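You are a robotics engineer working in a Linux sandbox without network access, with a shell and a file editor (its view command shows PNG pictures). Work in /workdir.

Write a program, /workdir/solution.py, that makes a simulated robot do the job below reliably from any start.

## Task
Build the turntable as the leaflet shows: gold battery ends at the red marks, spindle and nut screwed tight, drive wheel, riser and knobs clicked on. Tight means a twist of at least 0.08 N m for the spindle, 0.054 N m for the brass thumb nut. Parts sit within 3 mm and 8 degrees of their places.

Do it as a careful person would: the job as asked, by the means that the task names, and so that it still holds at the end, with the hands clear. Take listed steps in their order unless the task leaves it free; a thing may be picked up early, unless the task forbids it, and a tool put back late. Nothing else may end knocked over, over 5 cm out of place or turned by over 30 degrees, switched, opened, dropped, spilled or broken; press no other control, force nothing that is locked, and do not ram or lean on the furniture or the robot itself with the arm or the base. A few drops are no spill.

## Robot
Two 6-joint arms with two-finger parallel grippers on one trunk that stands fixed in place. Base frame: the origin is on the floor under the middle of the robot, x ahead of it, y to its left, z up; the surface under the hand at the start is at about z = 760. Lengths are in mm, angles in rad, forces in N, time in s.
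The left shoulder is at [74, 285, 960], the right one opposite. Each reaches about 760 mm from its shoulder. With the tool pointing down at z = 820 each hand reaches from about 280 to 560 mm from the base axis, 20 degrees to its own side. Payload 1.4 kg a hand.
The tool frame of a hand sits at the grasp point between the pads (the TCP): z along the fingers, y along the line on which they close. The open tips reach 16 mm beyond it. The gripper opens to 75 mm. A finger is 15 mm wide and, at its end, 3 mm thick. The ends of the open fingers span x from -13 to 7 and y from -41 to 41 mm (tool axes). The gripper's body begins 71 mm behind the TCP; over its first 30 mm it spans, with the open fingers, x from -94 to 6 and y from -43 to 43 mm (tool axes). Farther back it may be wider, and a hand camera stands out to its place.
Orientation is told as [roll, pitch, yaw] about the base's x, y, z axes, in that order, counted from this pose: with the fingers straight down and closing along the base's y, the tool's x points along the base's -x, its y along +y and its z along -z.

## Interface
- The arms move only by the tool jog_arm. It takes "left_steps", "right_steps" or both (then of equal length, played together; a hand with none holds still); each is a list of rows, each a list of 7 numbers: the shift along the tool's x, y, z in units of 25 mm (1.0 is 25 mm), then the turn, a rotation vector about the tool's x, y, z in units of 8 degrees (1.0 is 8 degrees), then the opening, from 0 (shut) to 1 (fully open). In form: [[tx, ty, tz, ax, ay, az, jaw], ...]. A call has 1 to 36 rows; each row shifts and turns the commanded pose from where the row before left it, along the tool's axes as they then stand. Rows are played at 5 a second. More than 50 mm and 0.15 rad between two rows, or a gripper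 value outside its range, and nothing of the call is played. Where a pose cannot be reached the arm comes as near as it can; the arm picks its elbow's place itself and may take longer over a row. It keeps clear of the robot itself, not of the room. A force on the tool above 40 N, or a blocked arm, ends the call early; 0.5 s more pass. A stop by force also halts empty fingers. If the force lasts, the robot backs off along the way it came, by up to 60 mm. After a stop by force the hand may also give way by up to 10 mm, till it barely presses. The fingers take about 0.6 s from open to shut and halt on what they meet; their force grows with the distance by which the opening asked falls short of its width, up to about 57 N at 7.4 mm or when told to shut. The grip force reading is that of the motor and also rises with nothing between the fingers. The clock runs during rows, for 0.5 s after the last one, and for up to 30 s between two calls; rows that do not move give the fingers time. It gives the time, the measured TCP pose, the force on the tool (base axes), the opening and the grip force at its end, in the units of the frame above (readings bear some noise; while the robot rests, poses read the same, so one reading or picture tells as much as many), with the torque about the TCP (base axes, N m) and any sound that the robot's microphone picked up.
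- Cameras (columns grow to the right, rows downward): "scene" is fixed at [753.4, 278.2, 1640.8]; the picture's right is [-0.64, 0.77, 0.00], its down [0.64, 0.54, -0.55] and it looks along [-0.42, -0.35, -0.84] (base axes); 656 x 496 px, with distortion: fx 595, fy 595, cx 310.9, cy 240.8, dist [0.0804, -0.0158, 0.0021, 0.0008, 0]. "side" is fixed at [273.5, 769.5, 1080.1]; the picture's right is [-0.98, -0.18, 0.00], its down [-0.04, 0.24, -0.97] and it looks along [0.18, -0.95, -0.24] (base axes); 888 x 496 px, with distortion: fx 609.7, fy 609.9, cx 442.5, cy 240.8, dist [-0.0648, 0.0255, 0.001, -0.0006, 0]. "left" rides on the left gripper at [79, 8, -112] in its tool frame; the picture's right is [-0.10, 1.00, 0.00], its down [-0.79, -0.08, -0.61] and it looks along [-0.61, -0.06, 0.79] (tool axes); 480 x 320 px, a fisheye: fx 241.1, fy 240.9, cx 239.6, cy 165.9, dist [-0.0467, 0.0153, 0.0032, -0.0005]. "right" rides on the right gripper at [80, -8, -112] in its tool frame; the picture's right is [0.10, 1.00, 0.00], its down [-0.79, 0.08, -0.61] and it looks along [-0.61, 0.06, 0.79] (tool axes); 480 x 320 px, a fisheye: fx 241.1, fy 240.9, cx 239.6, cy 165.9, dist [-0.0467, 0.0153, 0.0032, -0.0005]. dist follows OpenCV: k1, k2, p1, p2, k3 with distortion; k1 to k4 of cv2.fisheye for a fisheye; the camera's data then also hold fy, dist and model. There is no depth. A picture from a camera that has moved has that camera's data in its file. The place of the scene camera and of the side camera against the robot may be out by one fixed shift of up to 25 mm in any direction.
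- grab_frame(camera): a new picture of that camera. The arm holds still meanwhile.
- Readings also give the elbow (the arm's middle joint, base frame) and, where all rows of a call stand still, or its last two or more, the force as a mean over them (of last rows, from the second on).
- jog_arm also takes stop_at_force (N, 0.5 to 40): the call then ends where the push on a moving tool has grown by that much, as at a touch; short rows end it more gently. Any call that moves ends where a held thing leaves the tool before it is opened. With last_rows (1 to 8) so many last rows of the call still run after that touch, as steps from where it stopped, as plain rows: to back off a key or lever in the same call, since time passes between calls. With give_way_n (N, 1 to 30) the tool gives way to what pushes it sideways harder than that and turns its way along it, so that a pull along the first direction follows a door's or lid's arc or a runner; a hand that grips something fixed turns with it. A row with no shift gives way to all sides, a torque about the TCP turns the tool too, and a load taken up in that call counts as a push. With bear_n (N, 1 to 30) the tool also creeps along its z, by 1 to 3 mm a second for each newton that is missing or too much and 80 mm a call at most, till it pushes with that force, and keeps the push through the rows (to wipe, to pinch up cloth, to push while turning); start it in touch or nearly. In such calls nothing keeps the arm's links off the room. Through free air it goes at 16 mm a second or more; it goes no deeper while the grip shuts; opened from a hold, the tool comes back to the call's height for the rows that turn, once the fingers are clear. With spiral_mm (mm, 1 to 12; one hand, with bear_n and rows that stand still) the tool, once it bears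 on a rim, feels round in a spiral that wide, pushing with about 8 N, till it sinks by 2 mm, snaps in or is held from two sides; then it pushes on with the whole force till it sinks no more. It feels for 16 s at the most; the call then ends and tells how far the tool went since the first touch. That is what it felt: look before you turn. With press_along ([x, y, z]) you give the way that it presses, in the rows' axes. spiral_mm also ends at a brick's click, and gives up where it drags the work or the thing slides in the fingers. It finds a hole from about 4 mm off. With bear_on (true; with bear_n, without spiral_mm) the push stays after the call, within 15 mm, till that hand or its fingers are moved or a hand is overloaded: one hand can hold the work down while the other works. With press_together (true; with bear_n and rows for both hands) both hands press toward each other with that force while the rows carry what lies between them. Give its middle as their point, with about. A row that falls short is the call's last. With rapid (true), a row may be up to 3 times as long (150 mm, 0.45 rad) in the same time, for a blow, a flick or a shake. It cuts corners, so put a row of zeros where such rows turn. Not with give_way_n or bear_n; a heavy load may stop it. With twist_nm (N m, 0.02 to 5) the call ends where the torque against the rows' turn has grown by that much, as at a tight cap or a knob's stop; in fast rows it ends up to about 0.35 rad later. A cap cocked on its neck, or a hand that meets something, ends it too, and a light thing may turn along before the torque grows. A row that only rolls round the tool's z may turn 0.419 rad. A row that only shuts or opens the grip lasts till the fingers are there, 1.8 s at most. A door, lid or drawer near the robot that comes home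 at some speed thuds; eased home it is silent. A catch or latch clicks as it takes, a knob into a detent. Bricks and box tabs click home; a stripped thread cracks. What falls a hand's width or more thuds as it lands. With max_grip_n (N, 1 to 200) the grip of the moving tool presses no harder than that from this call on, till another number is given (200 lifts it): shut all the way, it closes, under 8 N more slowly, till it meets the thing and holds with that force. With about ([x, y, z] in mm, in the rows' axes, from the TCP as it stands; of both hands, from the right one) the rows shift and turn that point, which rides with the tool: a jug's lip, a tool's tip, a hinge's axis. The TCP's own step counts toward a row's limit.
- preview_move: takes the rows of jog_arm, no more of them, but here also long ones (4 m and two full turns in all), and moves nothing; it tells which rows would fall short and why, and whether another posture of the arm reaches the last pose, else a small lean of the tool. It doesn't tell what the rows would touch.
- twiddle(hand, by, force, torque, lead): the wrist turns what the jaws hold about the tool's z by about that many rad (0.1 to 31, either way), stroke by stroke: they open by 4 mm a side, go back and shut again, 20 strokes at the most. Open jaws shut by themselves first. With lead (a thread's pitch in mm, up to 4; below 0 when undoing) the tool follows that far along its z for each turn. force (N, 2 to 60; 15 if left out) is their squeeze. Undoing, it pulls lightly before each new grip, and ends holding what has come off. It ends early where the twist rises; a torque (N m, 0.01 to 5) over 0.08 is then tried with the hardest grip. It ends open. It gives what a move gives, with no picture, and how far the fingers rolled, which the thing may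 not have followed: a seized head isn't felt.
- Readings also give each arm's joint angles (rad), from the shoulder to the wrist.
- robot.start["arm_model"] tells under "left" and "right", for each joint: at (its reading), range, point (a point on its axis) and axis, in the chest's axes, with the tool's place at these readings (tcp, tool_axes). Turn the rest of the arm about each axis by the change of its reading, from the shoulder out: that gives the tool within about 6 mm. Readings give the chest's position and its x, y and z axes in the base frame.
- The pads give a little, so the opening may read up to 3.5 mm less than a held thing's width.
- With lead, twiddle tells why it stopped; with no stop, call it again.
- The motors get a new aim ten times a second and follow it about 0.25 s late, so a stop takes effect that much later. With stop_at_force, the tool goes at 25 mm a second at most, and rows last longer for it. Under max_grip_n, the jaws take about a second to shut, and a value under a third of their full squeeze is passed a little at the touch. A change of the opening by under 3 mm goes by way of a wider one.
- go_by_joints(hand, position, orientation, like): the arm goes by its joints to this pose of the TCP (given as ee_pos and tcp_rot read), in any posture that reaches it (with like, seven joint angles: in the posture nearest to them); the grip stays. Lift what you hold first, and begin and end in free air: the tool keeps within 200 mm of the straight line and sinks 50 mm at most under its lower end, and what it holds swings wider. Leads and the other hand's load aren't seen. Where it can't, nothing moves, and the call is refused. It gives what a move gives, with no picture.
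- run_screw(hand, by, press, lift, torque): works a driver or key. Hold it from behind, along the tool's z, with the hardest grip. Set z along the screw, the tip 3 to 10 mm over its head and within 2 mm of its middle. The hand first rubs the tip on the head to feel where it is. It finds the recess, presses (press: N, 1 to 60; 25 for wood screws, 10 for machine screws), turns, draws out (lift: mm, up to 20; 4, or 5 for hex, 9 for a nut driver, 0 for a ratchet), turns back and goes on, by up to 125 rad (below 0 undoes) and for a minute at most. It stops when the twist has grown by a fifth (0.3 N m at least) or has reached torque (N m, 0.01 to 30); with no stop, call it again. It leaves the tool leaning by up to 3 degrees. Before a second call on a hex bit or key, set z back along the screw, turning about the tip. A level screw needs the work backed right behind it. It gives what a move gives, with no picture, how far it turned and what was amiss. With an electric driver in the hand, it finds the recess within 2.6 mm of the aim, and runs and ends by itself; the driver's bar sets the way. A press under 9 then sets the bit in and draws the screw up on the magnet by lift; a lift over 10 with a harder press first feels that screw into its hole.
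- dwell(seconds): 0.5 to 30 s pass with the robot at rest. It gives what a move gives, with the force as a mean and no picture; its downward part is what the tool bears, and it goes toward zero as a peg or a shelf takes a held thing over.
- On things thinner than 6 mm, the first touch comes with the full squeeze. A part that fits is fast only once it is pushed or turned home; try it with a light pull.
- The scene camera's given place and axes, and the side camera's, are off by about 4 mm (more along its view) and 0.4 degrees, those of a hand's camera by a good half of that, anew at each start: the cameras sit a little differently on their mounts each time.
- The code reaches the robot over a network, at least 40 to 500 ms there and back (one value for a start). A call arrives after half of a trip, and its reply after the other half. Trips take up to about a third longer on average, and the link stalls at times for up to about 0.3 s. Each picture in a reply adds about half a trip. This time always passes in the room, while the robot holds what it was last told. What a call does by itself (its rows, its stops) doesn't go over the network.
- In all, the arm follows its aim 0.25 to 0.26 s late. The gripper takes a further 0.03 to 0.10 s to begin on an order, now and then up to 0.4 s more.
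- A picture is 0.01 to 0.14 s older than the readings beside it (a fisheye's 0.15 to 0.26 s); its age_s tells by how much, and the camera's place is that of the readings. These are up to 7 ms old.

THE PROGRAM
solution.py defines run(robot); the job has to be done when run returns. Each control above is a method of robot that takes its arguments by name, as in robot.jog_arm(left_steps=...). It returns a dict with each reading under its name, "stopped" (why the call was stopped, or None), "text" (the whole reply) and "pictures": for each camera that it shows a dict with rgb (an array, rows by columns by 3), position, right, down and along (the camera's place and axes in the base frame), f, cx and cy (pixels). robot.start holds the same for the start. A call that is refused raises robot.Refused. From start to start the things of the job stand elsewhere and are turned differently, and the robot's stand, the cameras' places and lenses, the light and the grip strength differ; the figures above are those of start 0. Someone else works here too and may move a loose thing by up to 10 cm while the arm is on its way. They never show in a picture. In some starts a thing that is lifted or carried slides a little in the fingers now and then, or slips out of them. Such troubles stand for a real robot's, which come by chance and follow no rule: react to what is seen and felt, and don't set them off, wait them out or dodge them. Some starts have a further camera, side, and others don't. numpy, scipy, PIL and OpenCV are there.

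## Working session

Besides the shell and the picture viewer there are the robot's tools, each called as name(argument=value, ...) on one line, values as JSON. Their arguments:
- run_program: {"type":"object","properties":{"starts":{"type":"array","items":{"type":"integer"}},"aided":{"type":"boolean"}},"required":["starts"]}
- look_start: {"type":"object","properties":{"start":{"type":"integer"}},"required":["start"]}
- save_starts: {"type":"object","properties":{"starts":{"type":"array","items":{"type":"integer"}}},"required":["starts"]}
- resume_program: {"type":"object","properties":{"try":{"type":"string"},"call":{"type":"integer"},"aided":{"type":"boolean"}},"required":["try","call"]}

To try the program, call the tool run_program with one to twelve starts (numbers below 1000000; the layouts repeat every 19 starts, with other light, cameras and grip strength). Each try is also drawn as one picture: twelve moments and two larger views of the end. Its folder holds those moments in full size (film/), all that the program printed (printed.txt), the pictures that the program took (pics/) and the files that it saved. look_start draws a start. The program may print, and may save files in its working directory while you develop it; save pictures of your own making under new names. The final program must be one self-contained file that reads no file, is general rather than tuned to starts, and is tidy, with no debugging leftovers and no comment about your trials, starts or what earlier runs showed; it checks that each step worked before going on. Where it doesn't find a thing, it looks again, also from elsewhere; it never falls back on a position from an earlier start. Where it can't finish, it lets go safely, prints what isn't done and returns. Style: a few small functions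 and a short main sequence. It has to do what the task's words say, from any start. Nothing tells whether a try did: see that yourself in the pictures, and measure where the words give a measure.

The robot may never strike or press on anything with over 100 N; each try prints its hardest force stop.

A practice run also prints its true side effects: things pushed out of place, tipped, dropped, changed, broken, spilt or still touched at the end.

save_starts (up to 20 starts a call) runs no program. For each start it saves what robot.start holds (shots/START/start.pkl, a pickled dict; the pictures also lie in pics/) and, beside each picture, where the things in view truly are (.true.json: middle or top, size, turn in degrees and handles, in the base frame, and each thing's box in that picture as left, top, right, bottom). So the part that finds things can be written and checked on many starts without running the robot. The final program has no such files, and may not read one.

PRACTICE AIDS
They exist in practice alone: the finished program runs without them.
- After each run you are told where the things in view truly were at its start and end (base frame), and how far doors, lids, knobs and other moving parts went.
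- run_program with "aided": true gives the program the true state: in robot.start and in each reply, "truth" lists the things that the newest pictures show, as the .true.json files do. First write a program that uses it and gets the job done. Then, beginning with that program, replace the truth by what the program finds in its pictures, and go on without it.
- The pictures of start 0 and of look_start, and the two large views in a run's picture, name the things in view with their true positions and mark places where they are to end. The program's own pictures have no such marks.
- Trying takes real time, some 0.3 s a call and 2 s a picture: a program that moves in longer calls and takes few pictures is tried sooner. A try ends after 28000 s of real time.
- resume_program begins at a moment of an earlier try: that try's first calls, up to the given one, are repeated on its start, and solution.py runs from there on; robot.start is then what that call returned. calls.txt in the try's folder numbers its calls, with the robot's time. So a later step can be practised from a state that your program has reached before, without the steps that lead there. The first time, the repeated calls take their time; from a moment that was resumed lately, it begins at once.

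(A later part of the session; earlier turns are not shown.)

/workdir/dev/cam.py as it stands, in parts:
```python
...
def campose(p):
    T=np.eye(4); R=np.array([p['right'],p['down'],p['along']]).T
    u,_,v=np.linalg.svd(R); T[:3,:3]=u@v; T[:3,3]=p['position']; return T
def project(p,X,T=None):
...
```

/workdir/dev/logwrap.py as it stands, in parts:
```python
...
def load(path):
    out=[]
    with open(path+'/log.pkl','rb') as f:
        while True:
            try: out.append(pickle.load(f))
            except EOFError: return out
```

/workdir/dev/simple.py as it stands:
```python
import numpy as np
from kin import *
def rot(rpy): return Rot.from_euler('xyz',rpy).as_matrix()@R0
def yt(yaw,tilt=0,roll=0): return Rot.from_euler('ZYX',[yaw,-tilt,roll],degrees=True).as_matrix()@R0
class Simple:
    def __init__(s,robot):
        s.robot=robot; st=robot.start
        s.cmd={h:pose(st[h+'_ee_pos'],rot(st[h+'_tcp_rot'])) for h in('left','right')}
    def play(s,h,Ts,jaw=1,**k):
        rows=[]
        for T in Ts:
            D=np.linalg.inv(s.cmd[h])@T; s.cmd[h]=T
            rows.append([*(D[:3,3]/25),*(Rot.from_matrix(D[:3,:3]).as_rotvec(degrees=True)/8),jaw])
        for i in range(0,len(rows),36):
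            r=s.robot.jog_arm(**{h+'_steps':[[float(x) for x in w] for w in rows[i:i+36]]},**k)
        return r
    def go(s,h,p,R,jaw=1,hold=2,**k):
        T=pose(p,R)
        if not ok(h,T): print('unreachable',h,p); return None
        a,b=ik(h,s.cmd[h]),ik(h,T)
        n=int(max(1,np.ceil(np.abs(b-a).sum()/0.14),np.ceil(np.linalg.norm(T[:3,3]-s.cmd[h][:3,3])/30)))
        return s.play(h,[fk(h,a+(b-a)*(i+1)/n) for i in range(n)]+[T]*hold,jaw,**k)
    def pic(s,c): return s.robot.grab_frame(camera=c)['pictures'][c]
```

View /workdir/v/a.png

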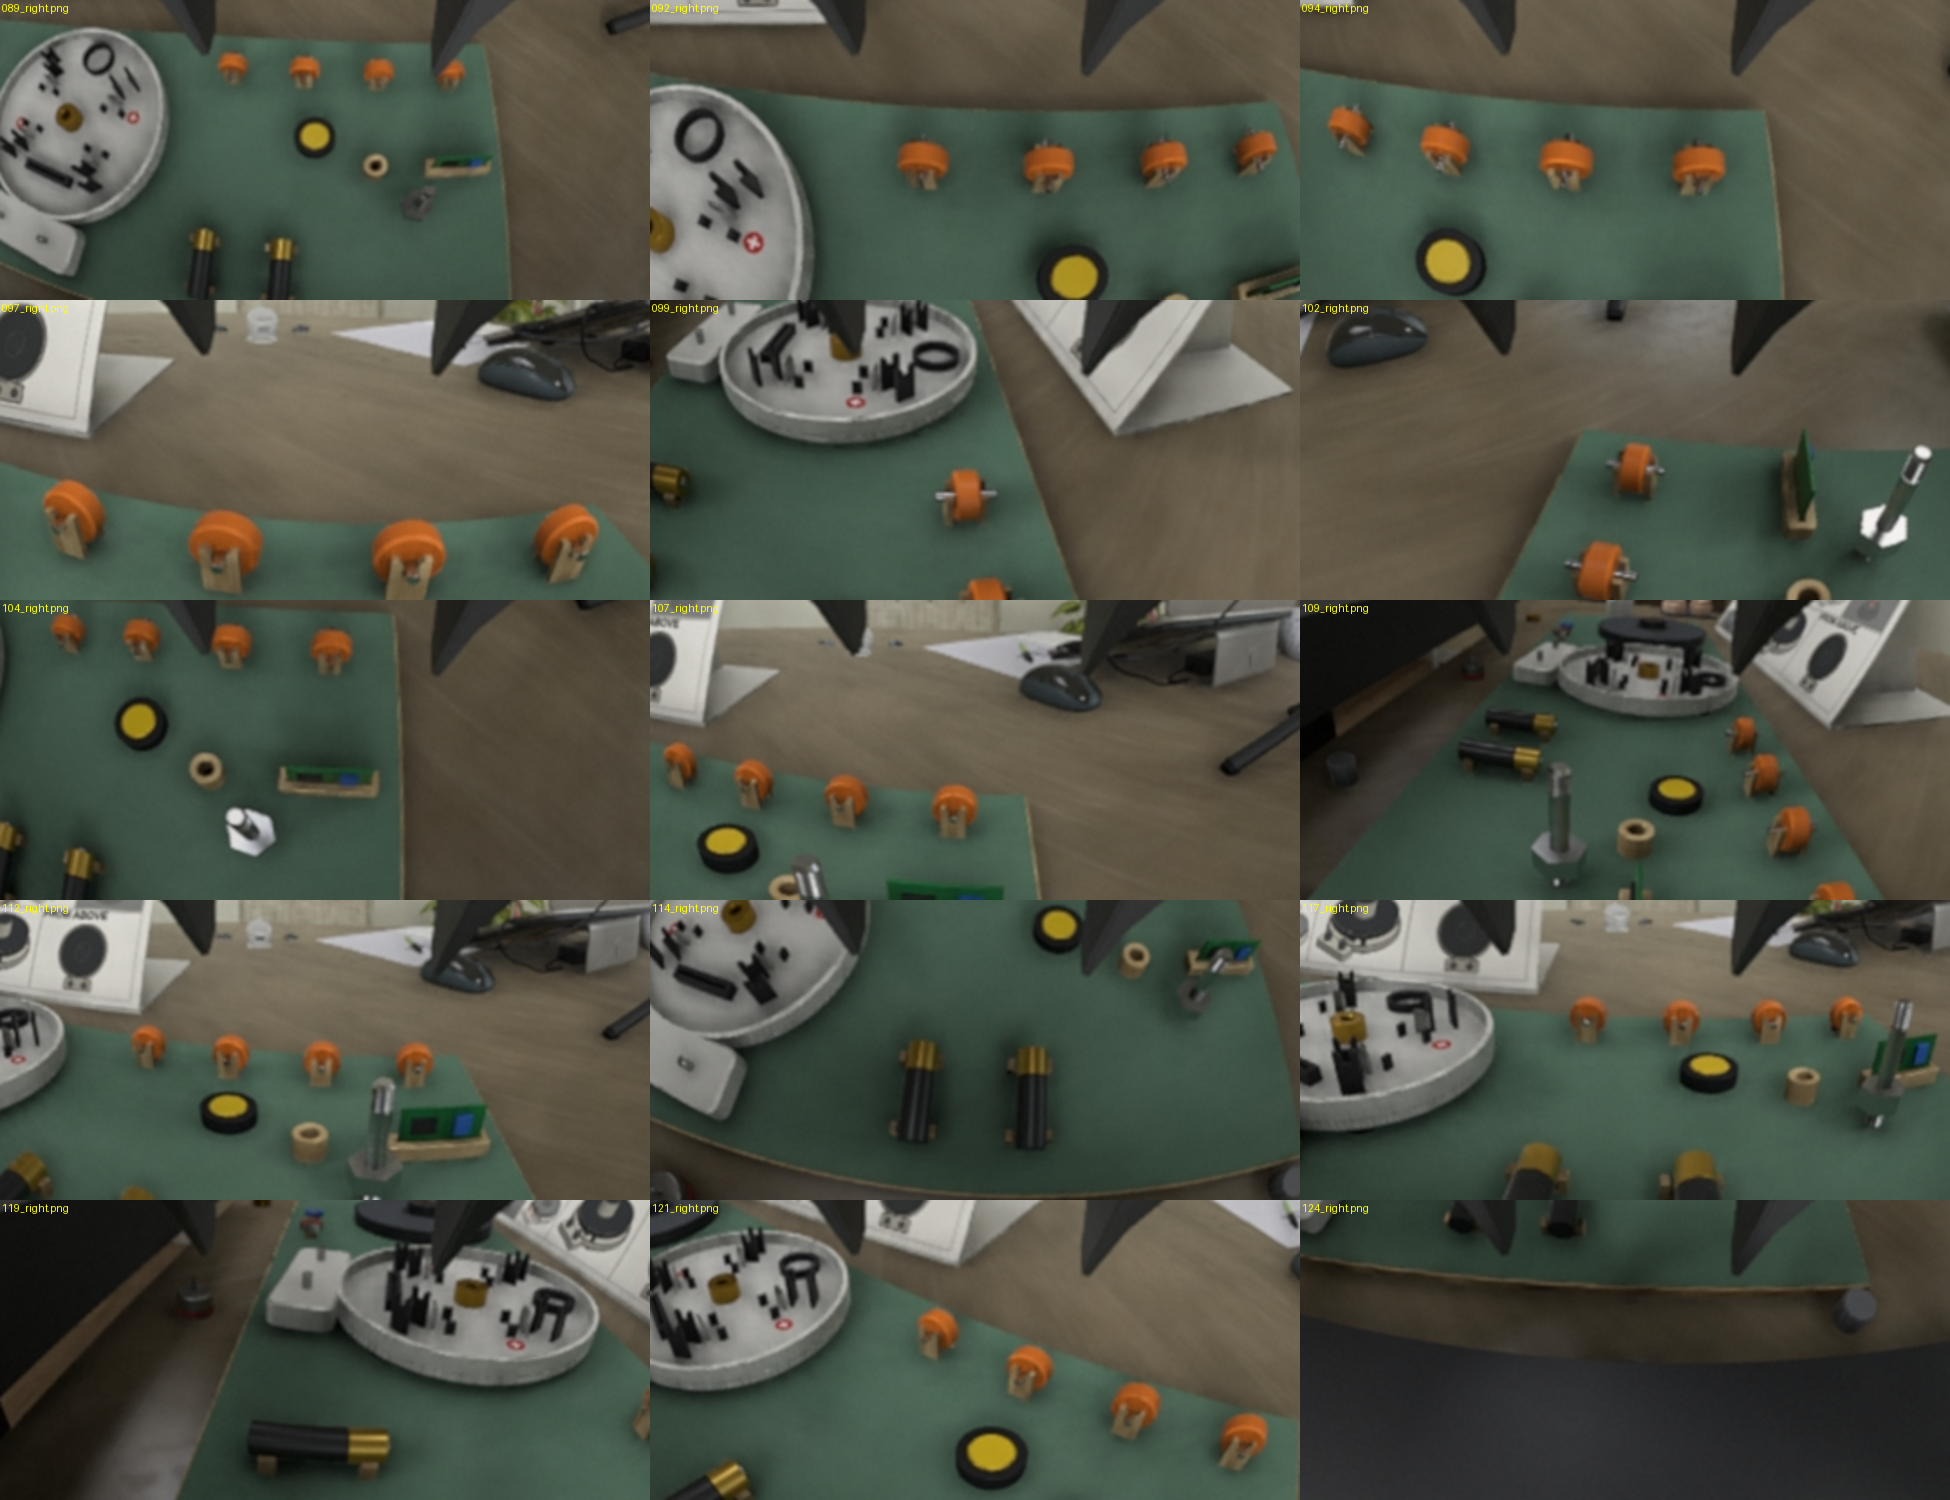

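View /workdir/v/b.png

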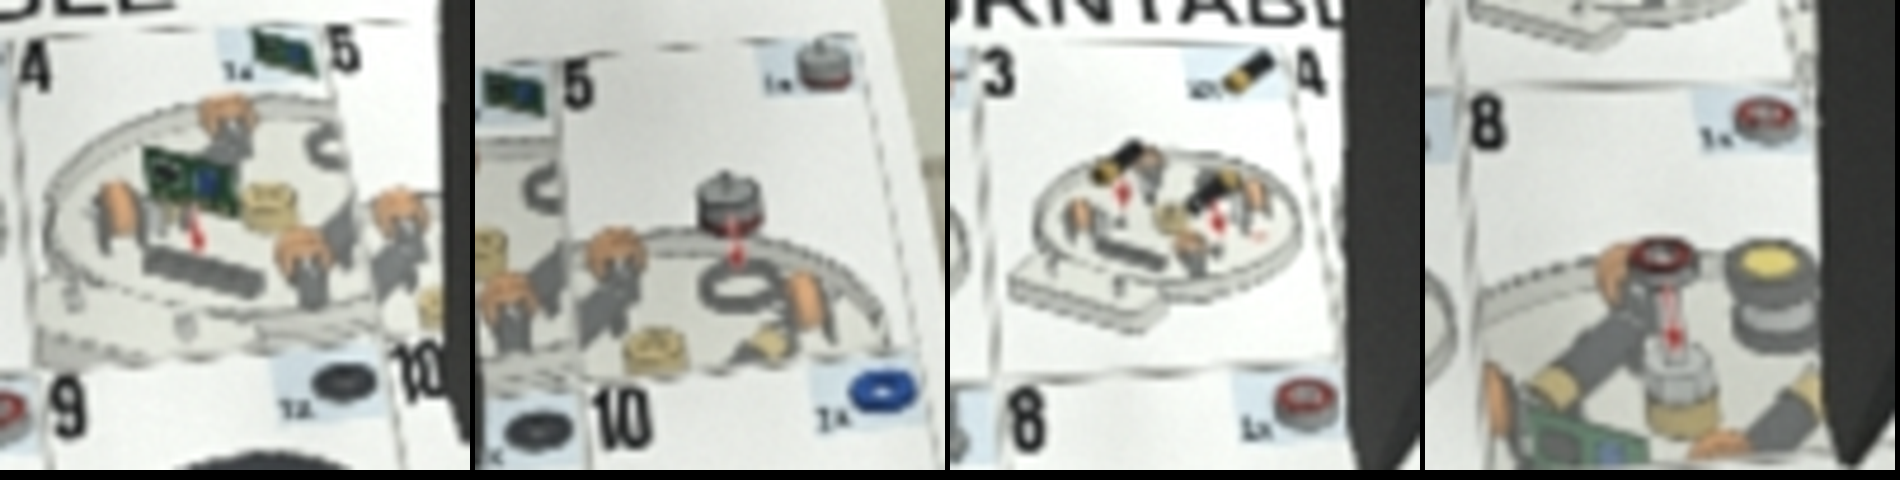

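```bash
cd /workdir
python3 - <<'EOF'
from PIL import Image
d='runs/005_start12/pics/'
W=Image.new('RGB',(1960,1500))
W.paste(Image.open(d+'020_left.png').crop((100,0,390,190)).rotate(180).resize((1015,665),Image.LANCZOS),(0,0))
W.paste(Image.open(d+'039_left.png').crop((70,0,330,170)).rotate(180).resize((936,612),Image.LANCZOS),(1020,0))
W.paste(Image.open(d+'028_left.png').crop((0,0,330,145)).rotate(180).resize((975,428),Image.LANCZOS),(0,665))
W.paste(Image.open(d+'031_left.png').crop((10,0,270,120)).rotate(180).resize((975,450),Image.LANCZOS),(980,620))
W.paste(Image.open(d+'034_left.png').crop((30,0,330,145)).rotate(180).resize((900,435),Image.LANCZOS),(0,1080))
W.paste(Image.open(d+'036_left.png').crop((130,0,440,125)).rotate(180).resize((1054,425),Image.LANCZOS),(905,1075))
W.save('v/a.png')
EOF
```

```text
(no output)
```

View /workdir/v/a.png

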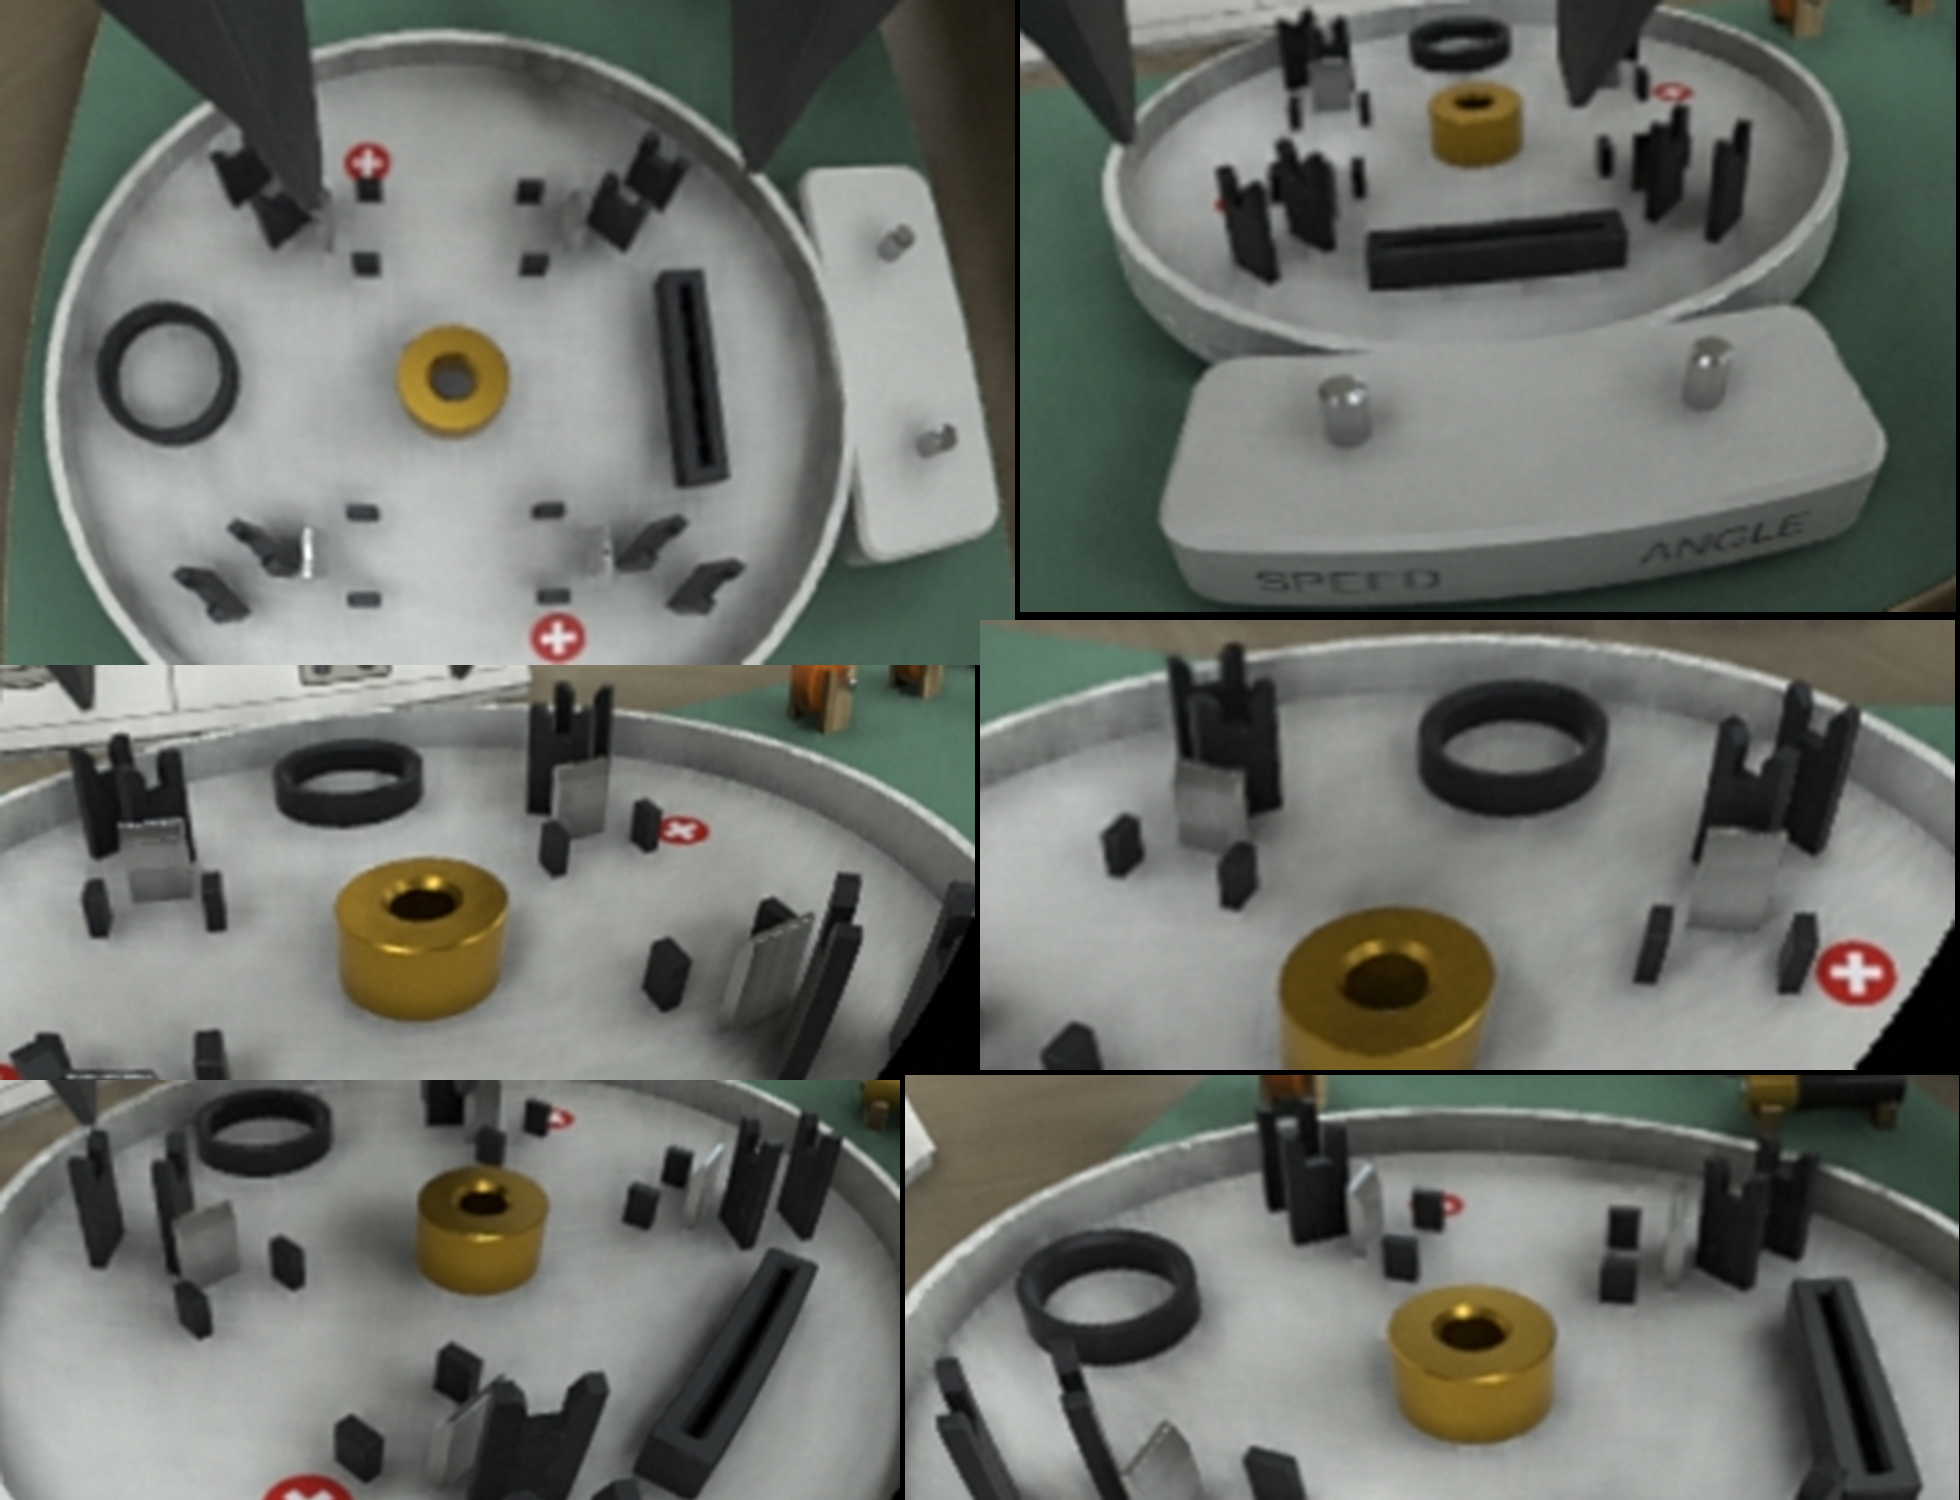

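```bash
cd /workdir && python3 - <<'EOF'
import sys; sys.path.insert(0,'dev')
from cam import *
import pickle, json
from scipy.optimize import least_squares
from scipy.spatial.transform import Rotation as Rot
from PIL import Image
np.set_printoptions(precision=2,suppress=True)
for i in range(20):
    d=pickle.load(open(f'shots/{i}/start.pkl','rb'))
    for c in('scene',):
        p=d['pictures'][c]
        th=[t for t in json.load(open(f'shots/{i}/pics/000_{c}.true.json'))['things'] if t['name'] not in('turntable platter','spindle','display riser')]
        X=np.array([t['centre'] for t in th]); uv=np.array([[(t['box'][0]+t['box'][2])/2,(t['box'][1]+t['box'][3])/2] for t in th])
        T0=campose(p)
        def mk(x):
            T=T0.copy();T[:3,3]+=x[:3];T[:3,:3]=Rot.from_rotvec(x[3:],degrees=True).as_matrix()@T[:3,:3];return T
        s=least_squares(lambda x:np.r_[(project(p,X,mk(x))-uv).ravel()/0.4,x[:3]/25,x[3:]/0.4],np.zeros(6))
        if i<6: print(i,c,s.x,np.std(s.fun[:-6])*.4)
        if i==12: T=mk(s.x); P=p
out=[]
for z,xs,ys,st in((769,(-150,150),(-380,380),0.4),):
    X,Y=np.meshgrid(350+np.arange(*xs,st),150+np.arange(*ys,st),indexing='ij')
    uv=project(P,np.stack([X,Y,X*0+z],-1),T).astype('f4')
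    im=cv2.remap(P['rgb'],uv[...,0],uv[...,1],cv2.INTER_CUBIC)
    for x in range(xs[0],xs[1],10):
        for y in range(ys[0],ys[1],10):
            cv2.circle(im,(int((y-ys[0])/st),int((x-xs[0])/st)),2 if x%50==0 and y%50==0 else 0,(255,0,255),-1)
Image.fromarray(im).save('v/a.png')
EOF
```

```text
0 scene [ -7.1   -8.64 -21.5   -0.26   0.1   -0.03] 0.47180054367640417
1 scene [  6.08   5.94 -23.65  -0.12  -0.07  -0.3 ] 0.5127393867423883
2 scene [ 10.36  -4.63 -23.89   0.29   0.19  -0.13] 0.538925051391157
3 scene [ -0.85  10.79 -12.87  -0.3   -0.27  -0.05] 0.45894408167171447
4 scene [  1.84  12.47 -11.57   0.29   0.57  -0.16] 0.5344956903382935
5 scene [ -1.76  -5.16 -11.28  -0.21   0.46  -0.35] 0.4487297195825324
```

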